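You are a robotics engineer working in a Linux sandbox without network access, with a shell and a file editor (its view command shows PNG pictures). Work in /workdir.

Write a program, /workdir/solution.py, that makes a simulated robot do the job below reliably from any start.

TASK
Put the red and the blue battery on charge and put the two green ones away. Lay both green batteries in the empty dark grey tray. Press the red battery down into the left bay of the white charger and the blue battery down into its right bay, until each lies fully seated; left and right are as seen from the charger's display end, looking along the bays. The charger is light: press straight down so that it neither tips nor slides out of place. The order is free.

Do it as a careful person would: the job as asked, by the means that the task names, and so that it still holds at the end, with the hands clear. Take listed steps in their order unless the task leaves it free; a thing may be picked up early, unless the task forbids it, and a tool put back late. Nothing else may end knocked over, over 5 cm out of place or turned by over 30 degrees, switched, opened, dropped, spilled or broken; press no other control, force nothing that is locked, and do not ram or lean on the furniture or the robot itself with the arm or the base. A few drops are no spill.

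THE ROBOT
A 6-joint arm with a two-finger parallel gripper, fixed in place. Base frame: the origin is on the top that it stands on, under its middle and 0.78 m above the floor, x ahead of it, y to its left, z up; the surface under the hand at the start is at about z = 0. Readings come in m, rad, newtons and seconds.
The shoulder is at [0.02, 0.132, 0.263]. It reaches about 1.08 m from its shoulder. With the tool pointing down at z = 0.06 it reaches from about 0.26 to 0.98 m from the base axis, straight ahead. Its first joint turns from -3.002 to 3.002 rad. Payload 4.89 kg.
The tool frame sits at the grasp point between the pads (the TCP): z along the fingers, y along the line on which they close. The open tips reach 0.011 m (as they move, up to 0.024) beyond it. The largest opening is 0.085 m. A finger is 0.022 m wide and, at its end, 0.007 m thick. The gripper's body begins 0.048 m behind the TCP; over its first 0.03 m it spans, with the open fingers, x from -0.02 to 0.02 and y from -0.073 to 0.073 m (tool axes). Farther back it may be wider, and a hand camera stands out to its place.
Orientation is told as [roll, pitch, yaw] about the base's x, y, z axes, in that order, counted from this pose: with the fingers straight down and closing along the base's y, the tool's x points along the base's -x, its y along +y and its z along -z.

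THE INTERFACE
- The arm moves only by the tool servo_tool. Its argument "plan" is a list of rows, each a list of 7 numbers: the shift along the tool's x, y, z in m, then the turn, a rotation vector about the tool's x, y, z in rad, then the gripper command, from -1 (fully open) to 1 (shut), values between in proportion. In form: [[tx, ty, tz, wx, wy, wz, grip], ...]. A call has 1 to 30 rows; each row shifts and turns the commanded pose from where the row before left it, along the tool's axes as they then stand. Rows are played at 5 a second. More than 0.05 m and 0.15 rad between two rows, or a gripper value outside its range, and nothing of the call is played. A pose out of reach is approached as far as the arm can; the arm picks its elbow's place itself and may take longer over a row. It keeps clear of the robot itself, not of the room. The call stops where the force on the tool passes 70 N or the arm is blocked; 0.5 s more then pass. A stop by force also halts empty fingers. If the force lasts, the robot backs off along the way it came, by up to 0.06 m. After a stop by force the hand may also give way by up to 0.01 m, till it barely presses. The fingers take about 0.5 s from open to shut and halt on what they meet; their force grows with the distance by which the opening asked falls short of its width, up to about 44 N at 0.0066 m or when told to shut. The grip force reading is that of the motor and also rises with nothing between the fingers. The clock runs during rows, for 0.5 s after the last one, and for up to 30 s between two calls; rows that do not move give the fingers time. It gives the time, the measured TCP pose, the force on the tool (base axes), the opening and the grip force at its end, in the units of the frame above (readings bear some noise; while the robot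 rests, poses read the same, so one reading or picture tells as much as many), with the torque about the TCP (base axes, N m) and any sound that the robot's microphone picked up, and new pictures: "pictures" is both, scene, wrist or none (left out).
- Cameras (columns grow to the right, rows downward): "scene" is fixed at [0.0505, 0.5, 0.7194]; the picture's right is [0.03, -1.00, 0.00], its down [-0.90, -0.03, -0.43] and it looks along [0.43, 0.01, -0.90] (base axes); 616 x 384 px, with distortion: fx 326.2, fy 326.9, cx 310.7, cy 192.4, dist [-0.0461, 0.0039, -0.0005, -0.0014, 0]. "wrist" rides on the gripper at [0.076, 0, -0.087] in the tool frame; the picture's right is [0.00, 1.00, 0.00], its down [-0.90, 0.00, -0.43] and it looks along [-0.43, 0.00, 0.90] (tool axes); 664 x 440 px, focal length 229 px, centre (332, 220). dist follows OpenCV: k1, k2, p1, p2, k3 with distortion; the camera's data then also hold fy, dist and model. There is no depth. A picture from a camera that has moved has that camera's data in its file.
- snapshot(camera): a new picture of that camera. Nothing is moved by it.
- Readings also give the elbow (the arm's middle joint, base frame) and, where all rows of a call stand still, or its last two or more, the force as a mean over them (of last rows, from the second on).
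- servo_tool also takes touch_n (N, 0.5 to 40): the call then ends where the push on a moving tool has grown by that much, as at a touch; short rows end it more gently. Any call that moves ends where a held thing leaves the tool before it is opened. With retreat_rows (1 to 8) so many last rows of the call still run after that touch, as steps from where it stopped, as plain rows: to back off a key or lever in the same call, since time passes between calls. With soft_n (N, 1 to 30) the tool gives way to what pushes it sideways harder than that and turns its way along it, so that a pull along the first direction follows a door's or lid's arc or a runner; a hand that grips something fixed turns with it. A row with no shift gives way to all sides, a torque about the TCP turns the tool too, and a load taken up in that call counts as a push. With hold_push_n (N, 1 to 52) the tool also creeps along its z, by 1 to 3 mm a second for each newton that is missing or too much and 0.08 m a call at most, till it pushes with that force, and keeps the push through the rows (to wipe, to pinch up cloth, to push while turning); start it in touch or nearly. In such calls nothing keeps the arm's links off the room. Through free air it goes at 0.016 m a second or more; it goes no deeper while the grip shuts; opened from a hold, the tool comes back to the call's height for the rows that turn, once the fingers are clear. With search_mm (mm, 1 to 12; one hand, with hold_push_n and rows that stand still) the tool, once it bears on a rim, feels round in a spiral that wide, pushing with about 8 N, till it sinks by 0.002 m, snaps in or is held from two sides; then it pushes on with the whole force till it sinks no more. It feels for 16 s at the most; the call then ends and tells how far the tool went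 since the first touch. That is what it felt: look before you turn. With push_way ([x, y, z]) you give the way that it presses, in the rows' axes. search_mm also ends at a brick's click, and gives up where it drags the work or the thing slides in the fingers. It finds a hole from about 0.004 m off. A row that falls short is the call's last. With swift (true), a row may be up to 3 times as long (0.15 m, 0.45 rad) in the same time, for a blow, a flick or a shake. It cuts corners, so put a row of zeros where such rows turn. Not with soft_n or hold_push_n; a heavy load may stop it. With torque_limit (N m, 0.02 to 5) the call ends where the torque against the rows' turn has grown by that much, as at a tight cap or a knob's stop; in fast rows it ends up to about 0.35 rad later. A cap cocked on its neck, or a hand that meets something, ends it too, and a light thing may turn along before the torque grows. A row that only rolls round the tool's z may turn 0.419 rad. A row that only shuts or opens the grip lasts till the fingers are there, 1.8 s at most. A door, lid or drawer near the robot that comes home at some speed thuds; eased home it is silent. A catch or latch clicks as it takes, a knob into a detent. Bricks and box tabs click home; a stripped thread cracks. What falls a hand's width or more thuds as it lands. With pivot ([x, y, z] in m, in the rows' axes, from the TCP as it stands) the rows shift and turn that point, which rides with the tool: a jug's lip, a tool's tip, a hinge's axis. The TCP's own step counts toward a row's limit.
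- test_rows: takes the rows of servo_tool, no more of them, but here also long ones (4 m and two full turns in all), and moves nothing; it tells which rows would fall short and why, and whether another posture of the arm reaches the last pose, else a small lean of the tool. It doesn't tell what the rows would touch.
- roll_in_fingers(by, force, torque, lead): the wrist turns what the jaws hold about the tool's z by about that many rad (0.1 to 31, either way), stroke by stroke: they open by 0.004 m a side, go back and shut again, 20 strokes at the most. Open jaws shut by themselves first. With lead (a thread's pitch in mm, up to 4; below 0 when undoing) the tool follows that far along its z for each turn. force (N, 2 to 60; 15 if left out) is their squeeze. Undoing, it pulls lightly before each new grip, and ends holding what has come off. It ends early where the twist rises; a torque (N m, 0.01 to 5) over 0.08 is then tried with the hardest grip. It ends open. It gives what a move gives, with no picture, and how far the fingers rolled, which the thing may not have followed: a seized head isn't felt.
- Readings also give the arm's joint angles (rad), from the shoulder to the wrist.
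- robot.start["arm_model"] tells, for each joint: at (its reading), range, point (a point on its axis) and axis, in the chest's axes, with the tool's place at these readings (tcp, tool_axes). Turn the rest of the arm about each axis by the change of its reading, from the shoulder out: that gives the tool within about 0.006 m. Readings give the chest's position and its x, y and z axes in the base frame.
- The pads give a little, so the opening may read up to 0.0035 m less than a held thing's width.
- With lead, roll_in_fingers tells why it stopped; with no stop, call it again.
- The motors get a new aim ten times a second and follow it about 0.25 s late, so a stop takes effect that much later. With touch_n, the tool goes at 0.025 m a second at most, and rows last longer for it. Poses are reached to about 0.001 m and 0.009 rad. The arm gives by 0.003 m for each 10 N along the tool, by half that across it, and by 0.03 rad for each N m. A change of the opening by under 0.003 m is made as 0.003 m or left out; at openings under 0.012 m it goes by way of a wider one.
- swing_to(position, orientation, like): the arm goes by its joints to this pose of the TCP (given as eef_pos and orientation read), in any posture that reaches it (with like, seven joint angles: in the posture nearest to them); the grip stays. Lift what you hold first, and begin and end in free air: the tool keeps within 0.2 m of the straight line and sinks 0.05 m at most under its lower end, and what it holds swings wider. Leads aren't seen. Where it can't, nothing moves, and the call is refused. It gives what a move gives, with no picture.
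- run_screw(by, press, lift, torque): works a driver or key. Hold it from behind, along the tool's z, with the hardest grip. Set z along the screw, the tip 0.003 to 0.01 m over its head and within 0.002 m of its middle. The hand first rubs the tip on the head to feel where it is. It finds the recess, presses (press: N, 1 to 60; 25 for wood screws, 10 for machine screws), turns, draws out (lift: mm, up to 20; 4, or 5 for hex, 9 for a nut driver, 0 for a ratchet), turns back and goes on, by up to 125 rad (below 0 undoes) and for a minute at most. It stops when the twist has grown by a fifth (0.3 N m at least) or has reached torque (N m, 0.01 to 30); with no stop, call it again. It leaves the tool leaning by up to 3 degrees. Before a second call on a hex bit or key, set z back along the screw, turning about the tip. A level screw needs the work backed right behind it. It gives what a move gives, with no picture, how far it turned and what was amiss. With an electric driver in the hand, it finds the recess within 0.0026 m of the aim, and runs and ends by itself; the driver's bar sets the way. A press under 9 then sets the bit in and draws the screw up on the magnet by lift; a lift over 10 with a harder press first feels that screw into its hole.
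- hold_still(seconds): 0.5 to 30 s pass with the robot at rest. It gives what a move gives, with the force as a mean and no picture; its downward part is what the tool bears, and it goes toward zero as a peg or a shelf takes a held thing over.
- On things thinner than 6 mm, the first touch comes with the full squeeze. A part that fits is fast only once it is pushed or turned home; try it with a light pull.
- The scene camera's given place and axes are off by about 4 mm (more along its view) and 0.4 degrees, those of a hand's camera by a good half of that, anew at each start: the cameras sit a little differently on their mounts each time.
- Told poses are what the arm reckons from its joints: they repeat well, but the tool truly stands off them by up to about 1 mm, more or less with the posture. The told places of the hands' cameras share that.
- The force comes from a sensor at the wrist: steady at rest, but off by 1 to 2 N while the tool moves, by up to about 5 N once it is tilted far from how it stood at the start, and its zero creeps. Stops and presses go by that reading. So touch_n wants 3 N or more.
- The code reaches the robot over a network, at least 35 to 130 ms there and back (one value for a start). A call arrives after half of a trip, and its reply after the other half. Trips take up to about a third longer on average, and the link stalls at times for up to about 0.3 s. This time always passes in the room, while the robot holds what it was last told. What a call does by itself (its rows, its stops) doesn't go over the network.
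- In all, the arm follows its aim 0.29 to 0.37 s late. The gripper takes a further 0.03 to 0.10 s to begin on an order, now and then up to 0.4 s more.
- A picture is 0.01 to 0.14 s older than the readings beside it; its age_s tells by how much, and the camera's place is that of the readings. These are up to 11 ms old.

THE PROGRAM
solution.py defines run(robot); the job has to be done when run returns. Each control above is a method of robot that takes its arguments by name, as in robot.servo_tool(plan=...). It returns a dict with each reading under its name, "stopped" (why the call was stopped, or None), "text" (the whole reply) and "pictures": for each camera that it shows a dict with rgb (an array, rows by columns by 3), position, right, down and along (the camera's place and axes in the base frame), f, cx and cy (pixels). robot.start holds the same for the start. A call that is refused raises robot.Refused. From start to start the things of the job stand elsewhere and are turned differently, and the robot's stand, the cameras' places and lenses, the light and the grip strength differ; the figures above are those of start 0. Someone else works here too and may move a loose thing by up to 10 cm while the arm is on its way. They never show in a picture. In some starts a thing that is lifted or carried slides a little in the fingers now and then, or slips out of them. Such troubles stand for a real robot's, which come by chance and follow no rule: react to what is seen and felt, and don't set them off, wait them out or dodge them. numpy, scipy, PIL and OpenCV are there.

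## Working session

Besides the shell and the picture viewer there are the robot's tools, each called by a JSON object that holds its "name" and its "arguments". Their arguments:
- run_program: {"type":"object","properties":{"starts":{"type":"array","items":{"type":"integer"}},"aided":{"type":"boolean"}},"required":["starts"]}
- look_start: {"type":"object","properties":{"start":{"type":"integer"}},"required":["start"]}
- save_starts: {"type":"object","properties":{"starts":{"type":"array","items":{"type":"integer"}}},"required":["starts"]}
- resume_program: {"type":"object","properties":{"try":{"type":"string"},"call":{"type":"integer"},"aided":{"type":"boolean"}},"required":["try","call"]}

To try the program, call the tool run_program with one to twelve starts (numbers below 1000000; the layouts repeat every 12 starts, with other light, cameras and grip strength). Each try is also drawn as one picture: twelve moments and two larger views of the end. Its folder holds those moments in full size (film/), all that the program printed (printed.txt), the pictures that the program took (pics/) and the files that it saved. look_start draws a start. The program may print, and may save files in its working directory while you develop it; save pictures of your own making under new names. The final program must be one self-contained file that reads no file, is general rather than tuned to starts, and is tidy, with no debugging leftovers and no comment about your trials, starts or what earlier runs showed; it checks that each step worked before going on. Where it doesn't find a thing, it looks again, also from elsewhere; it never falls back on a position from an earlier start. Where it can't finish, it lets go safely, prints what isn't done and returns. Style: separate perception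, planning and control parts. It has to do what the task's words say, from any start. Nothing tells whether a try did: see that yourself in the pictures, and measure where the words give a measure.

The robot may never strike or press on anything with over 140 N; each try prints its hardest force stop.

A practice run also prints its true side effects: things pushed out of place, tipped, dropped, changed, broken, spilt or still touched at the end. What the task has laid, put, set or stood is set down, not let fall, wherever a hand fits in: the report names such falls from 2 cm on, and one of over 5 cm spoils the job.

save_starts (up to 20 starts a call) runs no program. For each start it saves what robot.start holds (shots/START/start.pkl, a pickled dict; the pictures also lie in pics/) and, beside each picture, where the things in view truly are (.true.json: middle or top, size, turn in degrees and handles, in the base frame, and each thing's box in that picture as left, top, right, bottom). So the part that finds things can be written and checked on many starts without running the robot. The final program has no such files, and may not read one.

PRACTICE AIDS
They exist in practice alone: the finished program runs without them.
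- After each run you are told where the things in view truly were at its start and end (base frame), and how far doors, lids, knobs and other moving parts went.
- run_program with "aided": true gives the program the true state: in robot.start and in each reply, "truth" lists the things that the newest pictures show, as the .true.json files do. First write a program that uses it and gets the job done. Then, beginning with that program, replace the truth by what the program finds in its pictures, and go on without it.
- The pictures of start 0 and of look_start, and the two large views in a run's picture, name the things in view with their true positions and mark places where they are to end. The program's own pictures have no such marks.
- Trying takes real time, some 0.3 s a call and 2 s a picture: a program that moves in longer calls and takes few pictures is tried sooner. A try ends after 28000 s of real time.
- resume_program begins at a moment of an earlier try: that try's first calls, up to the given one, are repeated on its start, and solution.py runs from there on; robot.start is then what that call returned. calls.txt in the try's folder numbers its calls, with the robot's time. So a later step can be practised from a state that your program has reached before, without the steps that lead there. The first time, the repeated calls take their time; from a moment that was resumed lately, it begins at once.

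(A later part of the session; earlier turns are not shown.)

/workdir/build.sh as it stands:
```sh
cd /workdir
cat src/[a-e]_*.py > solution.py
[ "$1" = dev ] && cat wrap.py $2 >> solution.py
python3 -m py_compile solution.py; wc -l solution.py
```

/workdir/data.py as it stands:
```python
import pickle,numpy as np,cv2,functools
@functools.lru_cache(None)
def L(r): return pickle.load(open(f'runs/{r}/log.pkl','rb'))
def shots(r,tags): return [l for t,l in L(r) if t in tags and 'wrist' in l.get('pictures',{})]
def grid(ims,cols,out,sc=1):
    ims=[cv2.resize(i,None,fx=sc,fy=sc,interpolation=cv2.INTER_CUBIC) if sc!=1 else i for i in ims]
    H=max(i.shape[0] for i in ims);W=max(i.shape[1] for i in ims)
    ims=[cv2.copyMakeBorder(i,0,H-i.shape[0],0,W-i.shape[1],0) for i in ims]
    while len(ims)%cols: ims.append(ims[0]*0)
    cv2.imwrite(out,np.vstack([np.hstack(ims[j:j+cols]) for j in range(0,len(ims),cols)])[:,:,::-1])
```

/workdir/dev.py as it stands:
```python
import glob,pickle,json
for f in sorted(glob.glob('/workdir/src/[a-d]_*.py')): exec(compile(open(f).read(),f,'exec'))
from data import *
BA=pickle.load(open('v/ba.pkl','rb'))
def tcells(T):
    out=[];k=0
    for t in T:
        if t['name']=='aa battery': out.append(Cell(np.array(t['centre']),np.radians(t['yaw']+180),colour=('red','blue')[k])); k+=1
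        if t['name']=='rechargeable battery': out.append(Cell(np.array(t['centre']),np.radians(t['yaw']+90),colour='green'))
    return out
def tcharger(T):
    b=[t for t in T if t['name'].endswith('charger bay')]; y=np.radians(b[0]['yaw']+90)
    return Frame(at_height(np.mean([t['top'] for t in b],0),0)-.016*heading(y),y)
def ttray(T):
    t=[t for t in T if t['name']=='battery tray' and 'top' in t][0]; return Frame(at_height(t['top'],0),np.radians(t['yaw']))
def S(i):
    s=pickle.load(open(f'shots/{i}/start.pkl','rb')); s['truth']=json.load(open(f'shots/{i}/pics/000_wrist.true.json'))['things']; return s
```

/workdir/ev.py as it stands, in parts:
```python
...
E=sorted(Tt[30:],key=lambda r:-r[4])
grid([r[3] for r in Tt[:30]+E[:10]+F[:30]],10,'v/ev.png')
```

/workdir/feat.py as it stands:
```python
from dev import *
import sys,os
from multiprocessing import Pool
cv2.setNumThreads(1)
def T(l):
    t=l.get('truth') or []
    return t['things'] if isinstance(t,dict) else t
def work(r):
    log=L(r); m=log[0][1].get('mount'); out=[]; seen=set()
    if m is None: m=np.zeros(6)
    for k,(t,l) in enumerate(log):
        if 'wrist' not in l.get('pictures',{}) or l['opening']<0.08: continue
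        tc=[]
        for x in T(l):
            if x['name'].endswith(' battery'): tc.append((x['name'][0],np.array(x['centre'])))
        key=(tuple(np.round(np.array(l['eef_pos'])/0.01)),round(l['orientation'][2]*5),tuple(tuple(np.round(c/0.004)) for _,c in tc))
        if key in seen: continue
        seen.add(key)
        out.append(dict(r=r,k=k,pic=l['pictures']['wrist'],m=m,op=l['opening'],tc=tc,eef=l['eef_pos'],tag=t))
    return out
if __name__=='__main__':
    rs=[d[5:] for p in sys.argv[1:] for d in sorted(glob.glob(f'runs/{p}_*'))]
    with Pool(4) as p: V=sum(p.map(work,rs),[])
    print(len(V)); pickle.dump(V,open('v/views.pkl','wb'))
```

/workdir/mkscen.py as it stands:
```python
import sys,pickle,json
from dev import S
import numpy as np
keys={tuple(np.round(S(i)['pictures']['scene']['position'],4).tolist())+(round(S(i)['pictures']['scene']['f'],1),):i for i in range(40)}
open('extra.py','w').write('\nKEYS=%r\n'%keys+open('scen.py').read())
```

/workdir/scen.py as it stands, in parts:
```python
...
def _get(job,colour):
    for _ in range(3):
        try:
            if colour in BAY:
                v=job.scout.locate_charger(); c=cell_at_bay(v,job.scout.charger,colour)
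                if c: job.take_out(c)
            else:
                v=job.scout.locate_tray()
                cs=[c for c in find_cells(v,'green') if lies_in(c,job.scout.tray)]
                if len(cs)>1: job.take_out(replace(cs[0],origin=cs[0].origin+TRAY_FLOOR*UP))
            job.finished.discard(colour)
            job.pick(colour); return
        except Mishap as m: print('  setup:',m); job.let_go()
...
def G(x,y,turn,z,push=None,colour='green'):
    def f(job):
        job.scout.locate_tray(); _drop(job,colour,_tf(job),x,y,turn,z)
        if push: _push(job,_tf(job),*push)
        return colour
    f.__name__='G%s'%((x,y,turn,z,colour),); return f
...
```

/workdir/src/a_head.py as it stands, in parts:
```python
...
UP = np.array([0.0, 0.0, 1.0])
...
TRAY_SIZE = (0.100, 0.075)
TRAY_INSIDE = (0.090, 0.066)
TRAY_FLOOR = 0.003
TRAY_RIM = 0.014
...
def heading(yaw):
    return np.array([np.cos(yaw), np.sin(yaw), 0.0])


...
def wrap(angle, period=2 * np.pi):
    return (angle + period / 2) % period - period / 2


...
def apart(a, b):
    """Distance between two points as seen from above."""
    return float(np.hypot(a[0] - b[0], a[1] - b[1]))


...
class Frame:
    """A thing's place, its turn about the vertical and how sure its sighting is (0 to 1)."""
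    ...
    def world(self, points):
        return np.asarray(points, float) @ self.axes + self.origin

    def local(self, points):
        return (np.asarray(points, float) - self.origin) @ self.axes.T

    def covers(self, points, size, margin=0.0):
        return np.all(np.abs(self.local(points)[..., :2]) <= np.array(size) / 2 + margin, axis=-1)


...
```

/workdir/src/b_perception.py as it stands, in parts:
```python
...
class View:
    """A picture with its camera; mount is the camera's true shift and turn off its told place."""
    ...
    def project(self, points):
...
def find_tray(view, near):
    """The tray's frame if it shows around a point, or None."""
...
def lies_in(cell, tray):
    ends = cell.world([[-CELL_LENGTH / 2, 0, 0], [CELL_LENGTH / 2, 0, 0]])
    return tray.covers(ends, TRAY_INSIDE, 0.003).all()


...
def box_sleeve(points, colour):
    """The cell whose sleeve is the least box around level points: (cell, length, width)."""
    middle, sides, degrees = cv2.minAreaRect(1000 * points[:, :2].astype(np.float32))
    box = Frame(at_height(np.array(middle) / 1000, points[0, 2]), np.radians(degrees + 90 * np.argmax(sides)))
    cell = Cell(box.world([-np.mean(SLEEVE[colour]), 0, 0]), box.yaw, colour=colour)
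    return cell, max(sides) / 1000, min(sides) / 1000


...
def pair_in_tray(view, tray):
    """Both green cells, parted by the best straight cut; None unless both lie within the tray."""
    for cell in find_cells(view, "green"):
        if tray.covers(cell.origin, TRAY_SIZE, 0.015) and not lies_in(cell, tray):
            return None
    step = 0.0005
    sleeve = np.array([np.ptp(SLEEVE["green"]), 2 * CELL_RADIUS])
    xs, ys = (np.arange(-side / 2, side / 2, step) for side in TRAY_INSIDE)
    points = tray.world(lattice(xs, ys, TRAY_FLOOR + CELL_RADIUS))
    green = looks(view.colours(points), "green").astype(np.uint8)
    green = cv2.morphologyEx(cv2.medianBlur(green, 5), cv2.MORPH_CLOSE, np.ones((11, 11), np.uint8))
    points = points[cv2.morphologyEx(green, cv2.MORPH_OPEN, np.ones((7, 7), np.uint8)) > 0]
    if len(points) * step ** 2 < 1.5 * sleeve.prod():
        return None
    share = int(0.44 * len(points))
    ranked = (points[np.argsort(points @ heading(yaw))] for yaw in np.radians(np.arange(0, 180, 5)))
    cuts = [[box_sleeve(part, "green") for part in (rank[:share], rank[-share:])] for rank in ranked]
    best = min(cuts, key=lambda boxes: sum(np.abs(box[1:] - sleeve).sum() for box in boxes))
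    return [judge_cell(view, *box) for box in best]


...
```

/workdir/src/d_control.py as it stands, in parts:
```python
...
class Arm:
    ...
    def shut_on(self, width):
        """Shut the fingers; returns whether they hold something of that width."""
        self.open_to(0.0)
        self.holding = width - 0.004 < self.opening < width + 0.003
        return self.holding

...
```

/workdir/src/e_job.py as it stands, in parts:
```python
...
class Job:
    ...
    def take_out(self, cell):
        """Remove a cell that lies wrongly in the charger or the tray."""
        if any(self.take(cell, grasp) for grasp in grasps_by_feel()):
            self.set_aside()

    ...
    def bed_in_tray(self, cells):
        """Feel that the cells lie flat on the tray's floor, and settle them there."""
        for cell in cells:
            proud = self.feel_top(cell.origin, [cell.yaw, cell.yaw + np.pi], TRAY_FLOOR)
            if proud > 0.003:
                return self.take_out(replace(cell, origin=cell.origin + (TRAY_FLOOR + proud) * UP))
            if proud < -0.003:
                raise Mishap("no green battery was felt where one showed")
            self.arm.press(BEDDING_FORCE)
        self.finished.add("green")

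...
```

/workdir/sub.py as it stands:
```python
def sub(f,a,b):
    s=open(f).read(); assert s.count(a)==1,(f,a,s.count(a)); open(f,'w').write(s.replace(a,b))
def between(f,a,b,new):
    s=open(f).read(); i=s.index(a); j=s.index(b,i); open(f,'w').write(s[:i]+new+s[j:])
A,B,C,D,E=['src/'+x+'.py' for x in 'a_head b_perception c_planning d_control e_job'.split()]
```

```bash
cd /workdir && sed -n '/#574 /,/#594 /p' runs/018_start1/trace.txt | cut -c1-150; echo; sed -n '/#462 /,/#490 /p' runs/018_start5/trace.txt | cut -c1-150 | tail -14; echo; sed -n '/#522 /,/#560 /p' runs/018_start5/trace.txt | cut -c1-150 | grep -v "op 0.08"; python3 - <<'EOF'
import cv2,sys
from data import *
ims=[cv2.imread(f'/workdir/runs/018_start{s}/s{k}.jpg')[:,:,::-1] for s,k in ((1,'3_a'),(5,'4_a'))]
grid(ims,2,'/workdir/v/sc2.png')
EOF
```

```text
#574 t800 [0.6787, 0.5223, 0.091] [-0.002, -0.004, 2.365] F [-0.5, 0.2, -0.1] op 0.0851  
#575 t800 [0.6787, 0.5222, 0.0907] [0.0, -0.004, 2.365] F [-0.7, -0.5, 0.0] op 0.0851 PIC 
> locate_tray ()
 #576 t802 [0.6787, 0.5222, 0.0907] [0.0, -0.004, 2.365] F [-0.4, 0.0, -0.2] op 0.0851  
 #577 t802 [0.6846, 0.526, 0.0894] [0.002, -0.004, 2.365] F [-0.9, -0.7, 0.3] op 0.0851  
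 #578 t803 [0.6847, 0.526, 0.0897] [0.0, -0.004, 2.365] F [-0.7, -0.8, -0.1] op 0.0851 PIC 
 #579 t804 [0.6847, 0.526, 0.0896] [0.0, -0.004, 2.365] F [-0.7, -0.4, -0.3] op 0.0851 PIC 
< locate_tray view
> locate_tray ()
 #580 t806 [0.6847, 0.526, 0.0896] [0.0, -0.004, 2.365] F [-0.8, -0.6, 0.0] op 0.0851  
 #581 t806 [0.6859, 0.5258, 0.0907] [0.0, -0.004, 2.365] F [-0.8, -0.9, -0.3] op 0.0851  
 #582 t807 [0.6859, 0.5259, 0.0907] [0.0, -0.004, 2.365] F [-1.2, -0.8, -0.6] op 0.0851 PIC 
 #583 t808 [0.6859, 0.5259, 0.0907] [0.0, -0.004, 2.365] F [-1.0, -0.6, -0.3] op 0.0851 PIC 
 #584 t810 [0.6859, 0.5259, 0.0907] [0.0, -0.004, 2.365] F [-0.7, -0.9, -0.1] op 0.0851 PIC 
< locate_tray view
> take_out (green([0.7662 0.5017 0.0103] 135 L0.75))
 > take (green([0.7662 0.5017 0.0103] 135 L0.75), Grasp(offset=array([0., 0., 0.]), by_ends=False, opening=0.026, merit=0.0))
  #585 t811 [0.7664, 0.5011, 0.0901] [0.002, -0.005, 2.346] F [-0.6, -0.8, -0.2] op 0.0851  
  #586 t812 [0.7657, 0.501, 0.0901] [0.002, -0.003, 2.346] F [-0.8, 0.0, 0.2] op 0.0262  
  #587 t814 [0.7662, 0.502, 0.0595] [0.002, -0.003, 2.346] F [-0.9, -0.8, 0.2] op 0.0262  
  #588 t815 [0.7663, 0.502, 0.0598] [0.002, -0.003, 2.346] F [-0.4, -0.8, -0.1] op 0.0262 PIC 
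  #589 t818 [0.7666, 0.5019, 0.0295] [0.002, -0.003, 2.346] F [-0.7, -0.3, -0.1] op 0.0262  
  #590 t823 [0.7666, 0.5019, 0.0297] [0.0, -0.003, 2.346] F [-0.8, -0.5, 0.8] op 0.0163  
  #591 t824 [0.766, 0.5021, 0.0487] [0.0, -0.003, 2.346] F [-0.8, -0.5, -1.9] op 0.0163  
 < take True
 > set_aside ()
  > carry ([0.5372 0.4851 0.    ])
   #592 t825 [0.7663, 0.502, 0.0568] [0.0, -0.003, 2.346] F [-0.8, -0.4, -1.2] op 0.0163  
   #593 t828 [0.5371, 0.4854, 0.0554] [0.0, -0.003, 2.346] F [-0.4, -0.7, -1.2] op 0.0163  
  #594 t829 [0.5372, 0.4854, 0.0552] [0.0, -0.003, 2.346] F [-0.6, -0.4, -1.5] op 0.0163 PIC 

 > take (green([0.1876 0.8041 0.0103] -0 L0.74), Grasp(offset=array([0., 0., 0.]), by_ends=False, opening=0.026, merit=0.0))
  #481 t670 [0.1872, 0.8039, 0.09] [-0.002, -0.002, -0.007] F [-0.6, 0.3, -0.1] op 0.0852  
  #482 t672 [0.1873, 0.8039, 0.0903] [-0.003, 0.0, -0.007] F [-0.4, 0.4, 0.1] op 0.0257  
  #483 t674 [0.1874, 0.8039, 0.0607] [-0.003, 0.0, -0.007] F [-0.2, -0.2, 0.6] op 0.0257  
  #484 t675 [0.1874, 0.8039, 0.0606] [-0.003, 0.0, -0.007] F [-0.4, -0.5, 0.4] op 0.0257 PIC 
  #485 t677 [0.188, 0.8033, 0.0291] [-0.003, 0.0, -0.007] F [0.3, -0.1, 0.9] op 0.0257  
  #486 t683 [0.188, 0.8033, 0.0292] [-0.003, -0.002, -0.007] F [0.0, -0.1, 1.1] op 0.0163  
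  #487 t684 [0.1878, 0.8032, 0.0487] [-0.003, 0.0, -0.007] F [0.0, -0.3, -1.5] op 0.0163  
 < take True
 > set_aside ()
  > carry ([0.2135 0.7418 0.    ])
   #488 t685 [0.1874, 0.8036, 0.0685] [-0.005, 0.0, -0.006] F [-0.6, 0.6, -0.9] op 0.0163  
   #489 t687 [0.2141, 0.7419, 0.0681] [-0.003, 0.0, -0.006] F [-0.3, 0.7, -1.0] op 0.0163  
  #490 t688 [0.2138, 0.7421, 0.068] [-0.005, 0.0, -0.006] F [-0.4, 0.8, -1.1] op 0.0163 PIC 

  #522 t736 [0.133, 0.8251, 0.0272] [-0.002, 0.002, 0.006] F [-0.8, -0.6, 3.3] op 0.0236  
  #523 t742 [0.133, 0.8252, 0.0277] [-0.003, 0.002, 0.006] F [-0.4, 0.0, 4.2] op 0.0163  
  #524 t743 [0.1331, 0.8246, 0.0456] [-0.003, 0.002, 0.006] F [-0.4, 0.2, -0.9] op 0.0163  
 < take True
> carry ([0.1875 0.8553 0.    ], (1.5668))
 #525 t744 [0.1331, 0.8246, 0.0563] [-0.003, 0.002, 0.006] F [-0.2, -0.3, -1.0] op 0.0163  
 #526 t747 [0.188, 0.8558, 0.0561] [0.0, 0.008, 1.564] F [-0.5, 0.1, -0.5] op 0.0163  
#527 t748 [0.1873, 0.8553, 0.0557] [0.0, 0.008, 1.562] F [-0.8, 0.1, -0.7] op 0.0163  
> let_go ()
 #528 t750 [0.1875, 0.8553, 0.0562] [0.0, 0.008, 1.562] F [-0.2, 0.0, 0.5] op 0.0224  
 #529 t750 [0.1868, 0.8552, 0.068] [-0.002, 0.007, 1.562] F [-0.1, -0.3, 0.4] op 0.0224  
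#530 t752 [0.1873, 0.8549, 0.0904] [-0.002, 0.005, 1.562] F [0.0, 0.4, 0.7] op 0.0224  
> put_away ()
 > locate_tray ()
 < locate_tray view
 > bed_in_tray ((green([0.1842 0.8531 0.0103] 90 L0.51), green([0.1498 0.8653 0.0103] 0 L0.00)))
  > feel_top ([0.1842 0.8531 0.0103], (1.5708, 4.7124), 0.0030)
   #541 t764 [0.1844, 0.8527, 0.0891] [-0.002, -0.011, 1.562] F [-0.6, 0.4, -0.1] op 0.0  
   #542 t766 [0.1841, 0.854, 0.0541] [-0.002, -0.011, 1.56] F [-0.6, 0.3, 0.5] op 0.0  
   #543 t769 [0.1845, 0.8533, 0.0408] [-0.002, -0.011, 1.562] F [-0.6, 0.2, 1.8] op 0.0  stopped in row 12: the force on the tool changed b
  < feel_top -0.0007
  > press (9.0000)
   #544 t770 [0.1847, 0.8534, 0.0405] [-0.002, -0.011, 1.562] F [-0.8, -0.9, 6.4] op 0.0  
   #545 t771 [0.1847, 0.8537, 0.0403] [-0.002, -0.011, 1.562] F [-1.0, -2.1, 10.2] op 0.0  
   #546 t773 [0.1848, 0.8532, 0.0408] [-0.002, -0.011, 1.56] F [-0.9, -0.1, 1.5] op 0.0  
  < press 0.0403
  > feel_top ([0.1498 0.8653 0.0103], (0.0000, 3.1416), 0.0030)
   #547 t774 [0.1847, 0.8529, 0.0901] [-0.002, -0.011, 1.56] F [-0.3, 0.0, 0.0] op 0.0  
   #548 t777 [0.1495, 0.8648, 0.0902] [0.007, -0.007, 0.002] F [-0.3, 0.1, 0.9] op 0.0  
   #549 t778 [0.1497, 0.8648, 0.0903] [0.007, -0.007, 0.004] F [-0.2, 0.0, 0.7] op 0.0  
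   #550 t780 [0.1499, 0.866, 0.0532] [0.007, -0.007, 0.004] F [-0.2, 0.2, 0.5] op 0.0  
   #551 t783 [0.15, 0.8657, 0.0362] [0.007, -0.007, 0.004] F [-0.1, 0.9, 0.6] op 0.0  
  < feel_top -0.0053
  ! bed_in_tray Mishap('no green battery was felt where one showed')
 ! put_away Mishap('no green battery was felt where one showed')
> let_go ()
 #552 t784 [0.15, 0.8657, 0.0363] [0.007, -0.007, 0.004] F [-0.2, 0.8, 0.9] op 0.006  
 #553 t786 [0.1498, 0.8652, 0.0684] [0.007, -0.007, 0.004] F [0.1, 0.3, 0.5] op 0.006  
> put_away ()
 > locate_tray ()
  #554 t787 [0.1497, 0.8648, 0.09] [0.007, -0.007, 0.004] F [-0.1, -0.2, 0.0] op 0.006  
 < locate_tray view
 > bed_in_tray ((green([0.1867 0.8524 0.0103] 90 L0.61), green([0.1479 0.8616 0.0103] -5 L0.00)))
  > feel_top ([0.1867 0.8524 0.0103], (1.5708, 4.7124), 0.0030)
   #560 t796 [0.1865, 0.8519, 0.0901] [0.0, -0.009, 1.571] F [0.4, 0.7, 0.3] op 0.0  
```

View /workdir/v/sc2.png

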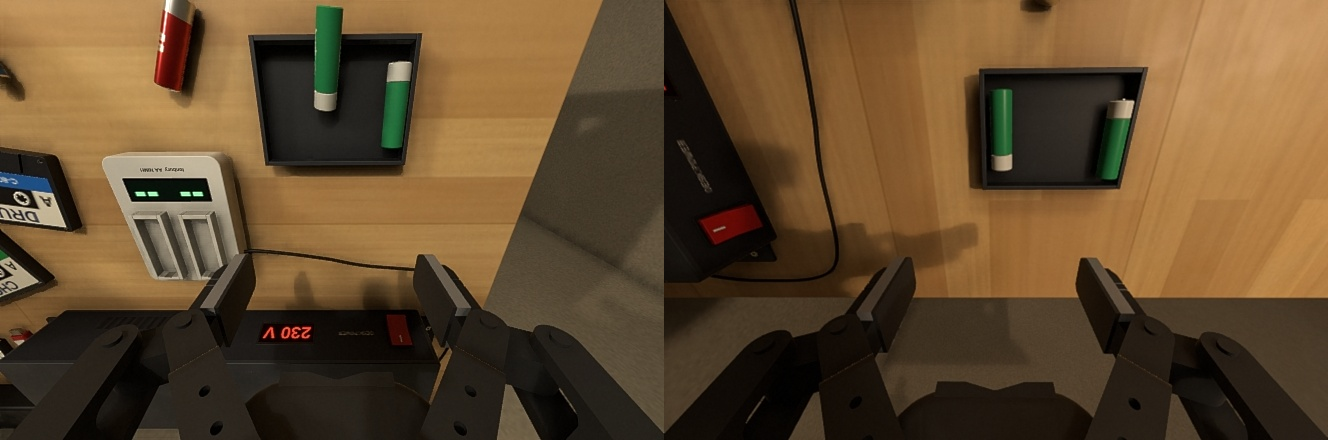

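```bash
cd /workdir && cat runs/01[4-8]*/trace.txt | grep -B1 "< take True" | grep -o "op 0.0[0-9]*" | sort | uniq -c; python3 feat.py 014 015 016 017 018; cat > ev3.py <<'EOF'
from dev import *
V=pickle.load(open('v/views.pkl','rb'))
def T(l):
    t=l.get('truth') or []
    return t['things'] if isinstance(t,dict) else t
out=[];cur=None
for i,v in enumerate(V):
    if not (v['tag'].endswith('locate_tray')) or v['eef'][2]>.1: continue
    if v['r']!=cur: L.cache_clear(); cur=v['r']
    try: tt=ttray(T(L(v['r'])[v['k']][1]))
    except IndexError: continue
    if apart(tt.origin,v['pic']['position'])<.02: out.append((v,tt.origin,tt.yaw))
pickle.dump(out,open('v/trayviews.pkl','wb')); print(len(out))
EOF
python3 ev3.py; cat > ev2.py <<'EOF'
from dev import *
ims=[];E=[];res=[]
for i,(v,o,y) in enumerate(pickle.load(open('v/trayviews.pkl','rb'))):
    tt=Frame(o,y); view=View(v['pic'],v['m'],v['op']); tray=find_tray(view,view.position)
    if tray is None: print(i,'none'); continue
    e=tt.local(tray.origin)[:2]*1000; dy=np.degrees(wrap(tray.yaw-y,np.pi))
    inn=[c for n,c in v['tc'] if n=='r' and tt.covers(c,TRAY_SIZE) and c[2]<.014]
    pair=pair_in_tray(view,tray)
    pe=pair and max(round(1000*min(apart(p.origin,c) for p in pair),1) for c in inn)
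    if (len(inn)==2)!=bool(pair) or (pe and pe>3): print('pair',i,len(inn),pe)
    im=view.rgb.copy(); cv2.polylines(im,[view.project(tray.world([[a*.05,b*.0375,TRAY_RIM] for a,b in((1,1),(1,-1),(-1,-1),(-1,1))])).astype(np.int32)],True,(255,0,255))
    im=im[0:220,222:442].copy(); cv2.putText(im,'%d %.1f %.1f %.0f L%.2f'%(i,*e,dy,tray.likeness),(1,10),0,.4,(255,255,0))
    res.append((np.hypot(*e)+abs(dy)*.5,im))
res.sort(key=lambda r:-r[0]); print(np.round([r[0] for r in res],1)); grid([r[1] for r in res[:10]],5,'v/ev.png')
EOF
python3 ev2.py
```

```text
      1 op 0.0108
      1 op 0.012
      2 op 0.0124
      1 op 0.0128
      1 op 0.0132
     10 op 0.0134
      9 op 0.0136
     25 op 0.0139
     35 op 0.014
     16 op 0.0141
     31 op 0.0144
      3 op 0.0163
      1 op 0.0499
      7 op 0.05
      3 op 0.0504
      2 op 0.0506
905
93
pair 66 2 3.2
pair 70 1 2.1
pair 72 1 2.5
pair 77 2 3.6
pair 78 2 5.6
pair 79 2 4.4
pair 89 2 42.2
pair 90 2 42.1
pair 91 2 31.0
pair 92 2 40.9
[5.4 3.9 3.7 3.7 3.7 3.6 3.5 3.4 3.2 3.2 3.2 3.2 3.2 3.1 3.  3.  3.  2.9
 2.9 2.8 2.8 2.8 2.7 2.7 2.7 2.7 2.7 2.7 2.6 2.6 2.6 2.5 2.5 2.4 2.3 2.3
 2.3 2.2 2.2 2.1 2.1 2.1 2.1 2.  2.  1.9 1.9 1.9 1.9 1.8 1.8 1.7 1.7 1.7
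 1.5 1.5 1.5 1.5 1.5 1.5 1.5 1.4 1.4 1.4 1.3 1.2 1.1 1.1 1.  1.  0.9 0.9
 0.9 0.9 0.8 0.8 0.8 0.7 0.7 0.7 0.7 0.6 0.6 0.5 0.5 0.5 0.5 0.5 0.4 0.4
 0.3 0.2 0.1]
```

View /workdir/v/ev.png

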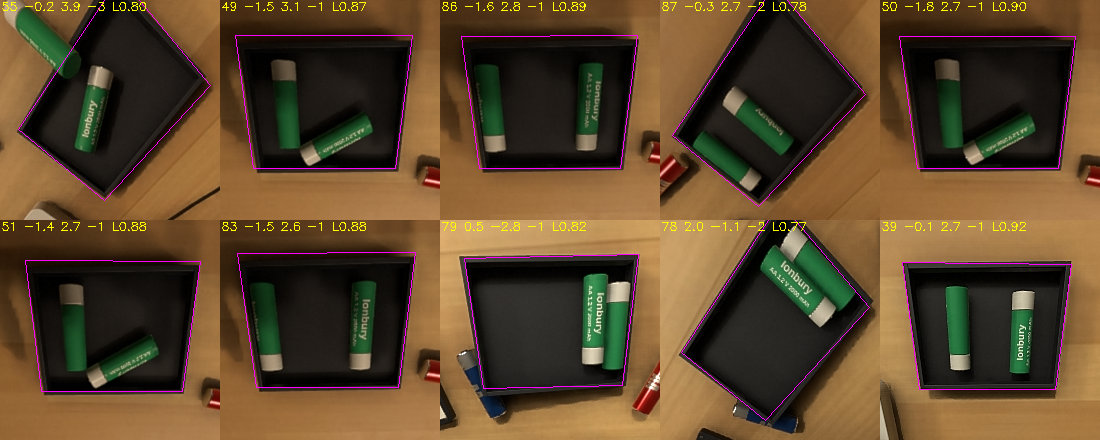

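```bash
cd /workdir && python3 - <<'EOF'
from sub import *
sub(D,'self.opening < width + 0.003','self.opening < width + 0.001')
sub(B,'tray.covers(ends, TRAY_INSIDE, 0.003)','tray.covers(ends, TRAY_SIZE, 0.003)')
sub(B,'np.arange(-side / 2, side / 2, step) for side in TRAY_INSIDE','np.arange(-side / 2, side / 2, step) for side in TRAY_SIZE')
between(B,'    share = int(0.44','    best = min(cuts','''    cuts = []
    for yaw in np.radians(np.arange(0, 180, 10)):
        slices = np.array_split(points[np.argsort(points @ heading(yaw))], 11)
        cuts += [[box_sleeve(np.concatenate(part), "green") for part in (slices[:k], slices[k + 1:])]
                 for k in range(3, 8)]
''')
sub(E,'cell.origin + (TRAY_FLOOR + proud) * UP','cell.origin + proud * UP')
s=open('scen.py').read()
s=s.replace("if len(cs)>1: job.take_out(","cs.sort(key=lambda c:apart(c.origin,job.scout.tray.origin))\n                if len(cs)>1: job.take_out(")
s=s[:s.index('SCEN={')]+'''
SCEN={
 1:[G(-.036,0,0,.056),G(-.025,0.0,0,.056),G(-.03,-0.02,180,.056)],
 7:[G(-.028,0.02,0,.056),G(-.036,-0.02,180,.056),G(-.02,0.,180,.056)],
 9:[G(0,0,0,.056),G(0,0,90,.056),G(-.015,0,0,.056)],
}
'''
open('scen.py','w').write(s)
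EOF
python3 ev2.py | grep pair; python3 mkscen.py && sh build.sh dev extra.py
```

```text
pair 70 1 0.9
pair 72 1 0.7
pair 88 2 3.5
1283 solution.py
```

{"name": "run_program", "arguments": {"starts": [1,7,9], "aided": true}}

```text
start 1: the program ran to its end; ended at 764 s after 552 calls; force stops 0; side effects: none; picture: runs/019_start1/film.png
truly, at the start (base frame, m): rechargeable battery middle [0.542, 0.574, 0.007], turned -138.0 degrees; battery tray top [0.732, 0.47, 0.003], turned -135.0 degrees; rechargeable battery middle [0.473, 0.514, 0.007], turned 76.0 degrees; aa battery middle [0.64, 0.425, 0.007], turned -71.0 degrees; left charger bay top [0.731, 0.327, 0.02], turned -135.0 degrees; aa battery middle [0.545, 0.337, 0.007], turned -25.0 degrees; right charger bay top [0.706, 0.301, 0.02], turned -135.0 degrees; tape rewind key middle [0.42, 0.181, 0.053], slid to -0.0 (shut 0.0, open 0.003); tape play key middle [0.399, 0.16, 0.053], slid to -0.0 (shut 0.0, open 0.003); cassette lid middle [0.449, 0.088, 0.052], turned to 0.0 degrees (shut 0.0, open 95.0); tape stop key middle [0.378, 0.139, 0.053], slid to -0.0 (shut 0.0, open 0.003); tape forward key middle [0.356, 0.117, 0.053], slid to -0.0 (shut 0.0, open 0.003); cassette recorder middle [0.46, 0.078, 0.025], turned -135.0 degrees; demo cassette middle [0.491, 0.272, 0.005], turned -122.0 degrees; drums cassette middle [0.585, 0.243, 0.005], turned -144.0 degrees; choir cassette middle [0.596, 0.136, 0.005], turned -114.0 degrees
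truly, at the end (base frame, m): rechargeable battery middle [0.751, 0.485, 0.01], turned 45.0 degrees; battery tray top [0.734, 0.471, 0.003], turned -136.0 degrees; rechargeable battery middle [0.716, 0.447, 0.01], turned 45.0 degrees; aa battery middle [0.64, 0.425, 0.007], turned -71.0 degrees; left charger bay top [0.731, 0.327, 0.02], turned -135.0 degrees; aa battery middle [0.545, 0.337, 0.007], turned -25.0 degrees; right charger bay top [0.706, 0.301, 0.02], turned -135.0 degrees; battery tray middle [0.734, 0.471, 0.007], turned -136.0 degrees; battery charger middle [0.707, 0.325, 0.014], turned -135.0 degrees; charger lead middle [0.917, 0.387, 0.003]; drums cassette middle [0.585, 0.243, 0.005], turned -144.0 degrees; demo cassette middle [0.491, 0.272, 0.005], turned -122.0 degrees; top pedestal drawer middle [0.61, 0.422, -0.277], slid to 0.0 (shut 0.0, open 0.455); choir cassette middle [0.596, 0.136, 0.005], turned -114.0 degrees; tape rewind key middle [0.42, 0.181, 0.053], slid to -0.0 (shut 0.0, open 0.003)
truly, parts that move: tape rewind key slides from 0 (shut) to 3 (open) mm: -0 at the start, -0 to -0 on the way, -0 at the end; tape play key slides from 0 (shut) to 3 (open) mm: -0 at the start, -0 to -0 on the way, -0 at the end; cassette lid turns from 0 (shut) to 95 (open) degrees: 0 at the start, 0 to 0 on the way, 0 at the end; tape stop key slides from 0 (shut) to 3 (open) mm: -0 at the start, -0 to -0 on the way, -0 at the end; tape forward key slides from 0 (shut) to 3 (open) mm: -0 at the start, -0 to -0 on the way, -0 at the end; studio mains switch turns from -14 (shut) to 14 (open) degrees: 14 at the start, 14 to 14 on the way, 14 at the end; top pedestal drawer slides from 0 (shut) to 455 (open) mm: 0 at the start, 0 to 0 on the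 way, 0 at the end
Setback: the green battery could not be grasped.
0 G(-0.036, 0, 0, 0.056, 'green') r(-27,-12,18;172) a(-33,-97,7;154) => True 2 t94-418 r(2,26,10;-1) r(6,-28,10;178) a(-33,-97,7;154)
1 G(-0.025, 0.0, 0, 0.056, 'green') r(-19,-10,17;132) r(4,-29,10;178) a(-34,-98,7;154) => True 2 t481-603 r(2,23,10;-180) r(4,-29,10;178) a(-34,-98,7;154)
2 G(-0.03, -0.02, 180, 0.056, 'green') r(-24,-14,17;175) r(4,-34,10;179) a(-34,-98,7;154) => True 1 t664-764 r(2,23,10;-180) r(4,-29,10;-180) a(-34,-98,7;154)

start 7: the program ran to its end; ended at 606 s after 393 calls; force stops 0; side effects: none; picture: runs/019_start7/film.png
truly, at the start (base frame, m): rechargeable battery middle [0.079, 0.78, 0.007], turned 118.0 degrees; battery tray top [0.185, 0.85, 0.003], turned -90.0 degrees; rechargeable battery middle [0.018, 0.689, 0.007], turned 56.0 degrees; aa battery middle [0.159, 0.734, 0.007], turned -93.0 degrees; left charger bay top [0.286, 0.748, 0.02], turned -90.0 degrees; aa battery middle [0.135, 0.623, 0.007], turned -37.0 degrees; right charger bay top [0.286, 0.712, 0.02], turned -90.0 degrees; tape rewind key middle [0.169, 0.425, 0.053], slid to -0.0 (shut 0.0, open 0.003); tape play key middle [0.169, 0.395, 0.053], slid to -0.0 (shut 0.0, open 0.003); tape stop key middle [0.169, 0.365, 0.053], slid to -0.0 (shut 0.0, open 0.003); cassette lid middle [0.255, 0.38, 0.052], turned to 0.0 degrees (shut 0.0, open 95.0); tape forward key middle [0.169, 0.335, 0.053], slid to -0.0 (shut 0.0, open 0.003); cassette recorder middle [0.27, 0.38, 0.025], turned -90.0 degrees; demo cassette middle [0.155, 0.54, 0.005], turned -77.0 degrees; choir cassette middle [0.325, 0.518, 0.005], turned -69.0 degrees; drums cassette middle [0.242, 0.585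, 0.005], turned -99.0 degrees
truly, at the end (base frame, m): rechargeable battery middle [0.17, 0.864, 0.016], turned -77.0 degrees; battery tray top [0.185, 0.85, 0.003], turned -90.0 degrees; rechargeable battery middle [0.181, 0.841, 0.01], turned -86.0 degrees; aa battery middle [0.159, 0.734, 0.007], turned -93.0 degrees; left charger bay top [0.286, 0.748, 0.02], turned -90.0 degrees; aa battery middle [0.135, 0.623, 0.007], turned -37.0 degrees; right charger bay top [0.286, 0.712, 0.02], turned -90.0 degrees; battery tray middle [0.185, 0.85, 0.007], turned -90.0 degrees; battery charger middle [0.27, 0.73, 0.014], turned -90.0 degrees; drums cassette middle [0.242, 0.585, 0.005], turned -99.0 degrees; demo cassette middle [0.155, 0.54, 0.005], turned -77.0 degrees; choir cassette middle [0.325, 0.518, 0.005], turned -69.0 degrees; tape rewind key middle [0.169, 0.425, 0.053], slid to -0.0 (shut 0.0, open 0.003)
truly, parts that move: tape rewind key slides from 0 (shut) to 3 (open) mm: -0 at the start, -0 to -0 on the way, -0 at the end; tape play key slides from 0 (shut) to 3 (open) mm: -0 at the start, -0 to -0 on the way, -0 at the end; tape stop key slides from 0 (shut) to 3 (open) mm: -0 at the start, -0 to -0 on the way, -0 at the end; cassette lid turns from 0 (shut) to 95 (open) degrees: 0 at the start, 0 to 0 on the way, 0 at the end; tape forward key slides from 0 (shut) to 3 (open) mm: -0 at the start, -0 to -0 on the way, -0 at the end; studio mains switch turns from -14 (shut) to 14 (open) degrees: 14 at the start, 14 to 14 on the way, 14 at the end
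0 setup failed the battery slipped out of the fingers
1 setup failed the battery slipped out of the fingers
Setback: the green battery was not found.
Setback: the green battery was not found.
Setback: the green battery was not found.
Setback: the green battery was not found.
Setback: the green battery was not found.
2 G(-0.02, 0.0, 180, 0.056, 'green') r(-17,14,16;13) r(-6,-9,10;4) => False 4 t180-606 r(-17,14,16;13) r(-6,-9,10;4)

start 9: the program ran to its end; ended at 541 s after 368 calls; force stops 0; side effects: none; picture: runs/019_start9/film.png
truly, at the start (base frame, m): rechargeable battery middle [0.513, 0.589, 0.007], turned -178.0 degrees; battery tray top [0.732, 0.47, 0.003], turned -135.0 degrees; rechargeable battery middle [0.445, 0.536, 0.007], turned 114.0 degrees; aa battery middle [0.614, 0.465, 0.007], turned 176.0 degrees; left charger bay top [0.731, 0.327, 0.02], turned -135.0 degrees; aa battery middle [0.558, 0.399, 0.007], turned -174.0 degrees; right charger bay top [0.706, 0.301, 0.02], turned -135.0 degrees; tape rewind key middle [0.42, 0.181, 0.053], slid to -0.0 (shut 0.0, open 0.003); tape play key middle [0.399, 0.16, 0.053], slid to -0.0 (shut 0.0, open 0.003); tape stop key middle [0.378, 0.139, 0.053], slid to -0.0 (shut 0.0, open 0.003); cassette lid middle [0.449, 0.088, 0.052], turned to 0.0 degrees (shut 0.0, open 95.0); tape forward key middle [0.356, 0.117, 0.053], slid to -0.0 (shut 0.0, open 0.003); cassette recorder middle [0.46, 0.078, 0.025], turned -135.0 degrees; demo cassette middle [0.491, 0.272, 0.005], turned -122.0 degrees; drums cassette middle [0.585, 0.243, 0.005], turned -144.0 degrees; choir cassette middle [0.596, 0.136, 0.005], turned -114.0 degrees
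truly, at the end (base frame, m): rechargeable battery middle [0.749, 0.485, 0.01], turned 45.0 degrees; battery tray top [0.733, 0.471, 0.003], turned -135.0 degrees; rechargeable battery middle [0.719, 0.458, 0.01], turned 45.0 degrees; aa battery middle [0.614, 0.465, 0.007], turned 176.0 degrees; left charger bay top [0.731, 0.327, 0.02], turned -135.0 degrees; aa battery middle [0.558, 0.399, 0.007], turned -174.0 degrees; right charger bay top [0.706, 0.301, 0.02], turned -135.0 degrees; battery tray middle [0.733, 0.471, 0.007], turned -135.0 degrees; studio mains switch middle [0.909, 0.378, 0.03], turned to 14.0 degrees (shut -14.0, open 14.0); battery charger middle [0.707, 0.325, 0.014], turned -135.0 degrees; charger lead middle [0.917, 0.387, 0.003]; drums cassette middle [0.585, 0.243, 0.005], turned -144.0 degrees; demo cassette middle [0.491, 0.272, 0.005], turned -122.0 degrees; choir cassette middle [0.596, 0.136, 0.005], turned -114.0 degrees; red memory stick middle [0.66, 0.048, 0.004], turned -127.0 degrees; tape rewind key middle [0.42, 0.181, 0.053], slid to -0.0 (shut 0.0, open 0.003)
truly, parts that move: tape rewind key slides from 0 (shut) to 3 (open) mm: -0 at the start, -0 to -0 on the way, -0 at the end; tape play key slides from 0 (shut) to 3 (open) mm: -0 at the start, -0 to -0 on the way, -0 at the end; tape stop key slides from 0 (shut) to 3 (open) mm: -0 at the start, -0 to -0 on the way, -0 at the end; cassette lid turns from 0 (shut) to 95 (open) degrees: 0 at the start, 0 to 0 on the way, 0 at the end; tape forward key slides from 0 (shut) to 3 (open) mm: -0 at the start, -0 to -0 on the way, -0 at the end; studio mains switch turns from -14 (shut) to 14 (open) degrees: 14 at the start, 14 to 14 on the way, 14 at the end
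0 G(0, 0, 0, 0.056, 'green') r(1,-19,10;0) => True 1 t84-176 r(0,23,10;0) r(1,-19,10;0)
1 G(0, 0, 90, 0.056, 'green') r(-1,20,10;0) r(10,0,17;-36) => True 2 t238-350 r(-1,22,10;0) r(-0,-23,10;0)
2 G(-0.015, 0, 0, 0.056, 'green') r(-13,-1,16;176) r(-0,-23,10;0) => True 2 t415-541 r(1,20,10;-180) r(-1,-20,10;-180)
```

```bash
cd /workdir && grep -B3 "left the tool" runs/019_start7/trace.txt | cut -c1-160; sed -n '/ t94 /,$p' runs/019_start1/trace.txt | grep -B1 -E "> take|< take" | grep -v "locate_cell\|^--" | head -36 | cut -c1-190;  python3 - <<'EOF'
import cv2,sys
from data import *
ims=[cv2.imread(f'/workdir/runs/019_start{s}/s{k}.jpg')[:240,150:520,::-1] for s,k in ((1,'0_a'),(7,'2_a'),(7,'2_b'))]
grid(ims,3,'/workdir/v/sc2.png')
EOF
```

```text
 < take True
> carry ([0.1586 0.8693 0.    ], (0.0023))
 #61 t88 [0.1086, 0.7098, 0.0564] [0.0, -0.003, 1.869] F [0.7, 0.7, -0.5] op 0.014  
 #62 t92 [0.1587, 0.869, 0.0565] [-0.002, 0.0, 0.002] F [0.3, -0.6, -0.1] op 0.0  stopped in row 14: the held thing left the tool; t
--
 < take True
> carry ([0.1507 0.8293 0.    ], (3.1439))
 #91 t130 [0.0183, 0.6882, 0.0558] [-0.003, -0.003, -0.593] F [1.1, 0.1, -0.4] op 0.014  
 #92 t135 [0.1217, 0.7984, 0.0559] [0.002, 0.002, 2.335] F [0.4, 0.2, 0.3] op 0.0  stopped in row 22: the held thing left the tool; t
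  > take (green([0.704  0.4797 0.0073] 132 L0.53), Grasp(offset=array([0.02  , 0.0015, 0.    ]), by_ends=False, opening=0.025500000000000002, merit=np.float32(-0.0062800003)))
   #84 t110 [0.6895, 0.4937, 0.0568] [0.0, 0.0, -0.843] F [-0.3, -0.3, 0.1] op 0.0259 PIC 
  < take False
  > take (green([0.704  0.4794 0.0073] 132 L0.53), Grasp(offset=array([0., 0., 0.]), by_ends=False, opening=0.018500000000000003, merit=np.float32(-0.007920001)))
   #93 t122 [0.704, 0.4791, 0.058] [0.0, -0.002, -0.843] F [-0.1, 0.3, -0.1] op 0.0182 PIC 
  < take False
  > take (green([0.7038 0.4796 0.0073] 132 L0.54), Grasp(offset=array([-0.01,  0.  ,  0.  ]), by_ends=False, opening=0.018500000000000003, merit=np.float32(-0.008920001)))
   #102 t133 [0.7106, 0.4722, 0.0574] [0.0, -0.002, -0.843] F [-0.4, -0.1, 0.0] op 0.0189 PIC 
  < take False
  > take (green([0.7038 0.4798 0.0073] 132 L0.53), Grasp(offset=array([0.01, 0.  , 0.  ]), by_ends=False, opening=0.018500000000000003, merit=np.float32(-0.008920001)))
   #111 t144 [0.6972, 0.4873, 0.0575] [0.0, -0.004, -0.843] F [-0.2, -0.5, -0.2] op 0.0179 PIC 
  < take False
  > take (green([0.7039 0.4796 0.0073] 132 L0.53), Grasp(offset=array([0.0025, 0.    , 0.    ]), by_ends=True, opening=0.059500000000000004, merit=np.float32(-0.0104107)))
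   #120 t158 [0.7023, 0.4819, 0.0569] [0.002, -0.002, -2.407] F [-0.1, -0.8, 0.1] op 0.0592 PIC 
  < take False
  > take (green([0.5405 0.5745 0.0073] -47 L1.00), Grasp(offset=array([0., 0., 0.]), by_ends=False, opening=0.0285, merit=0.00428))
   #134 t178 [0.5409, 0.5748, 0.0457] [0.0, 0.002, -0.827] F [0.0, 0.0, -0.3] op 0.0141  
  < take True
  > take (green([0.7036 0.4792 0.0073] 133 L0.53), Grasp(offset=array([0.02  , 0.0025, 0.    ]), by_ends=False, opening=0.0235, merit=np.float32(-0.00561535)))
   #163 t221 [0.6883, 0.4923, 0.0574] [-0.001, -0.006, -0.813] F [-0.7, 0.0, 0.5] op 0.024 PIC 
  < take False
  > take (green([0.7041 0.4797 0.0073] 132 L0.53), Grasp(offset=array([0., 0., 0.]), by_ends=False, opening=0.018500000000000003, merit=np.float32(-0.007920001)))
   #172 t232 [0.7046, 0.4793, 0.0576] [-0.003, -0.002, -0.838] F [-0.6, 0.0, 0.0] op 0.0182 PIC 
  < take False
  > take (green([0.7041 0.4799 0.0073] 132 L0.53), Grasp(offset=array([-0.01,  0.  ,  0.  ]), by_ends=False, opening=0.018500000000000003, merit=np.float32(-0.008920001)))
   #181 t245 [0.7113, 0.472, 0.0568] [-0.003, -0.003, -0.838] F [0.2, -0.4, -0.1] op 0.0189 PIC 
  < take False
  > take (green([0.7042 0.4796 0.0073] 132 L0.53), Grasp(offset=array([0.01, 0.  , 0.  ]), by_ends=False, opening=0.018500000000000003, merit=np.float32(-0.008920001)))
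   #190 t256 [0.6971, 0.487, 0.058] [-0.002, -0.002, -0.838] F [-1.0, -0.3, 0.1] op 0.0182 PIC 
  < take False
  > take (green([0.7042 0.4801 0.0073] 132 L0.53), Grasp(offset=array([0.0025, 0.    , 0.    ]), by_ends=True, opening=0.059500000000000004, merit=np.float32(-0.0104107)))
   #199 t269 [0.7021, 0.4821, 0.058] [-0.001, -0.004, 0.728] F [-0.3, -0.7, 0.0] op 0.0602 PIC 
  < take False
  > take (green([0.7043 0.4796 0.0073] 132 L0.53), Grasp(offset=array([-0.02,  0.  ,  0.  ]), by_ends=False, opening=0.018500000000000003, merit=np.float32(-0.01060915)))
   #208 t282 [0.7181, 0.4654, 0.0574] [0.0, 0.005, -0.836] F [-0.5, -0.4, 0.1] op 0.0182 PIC 
  < take False
```

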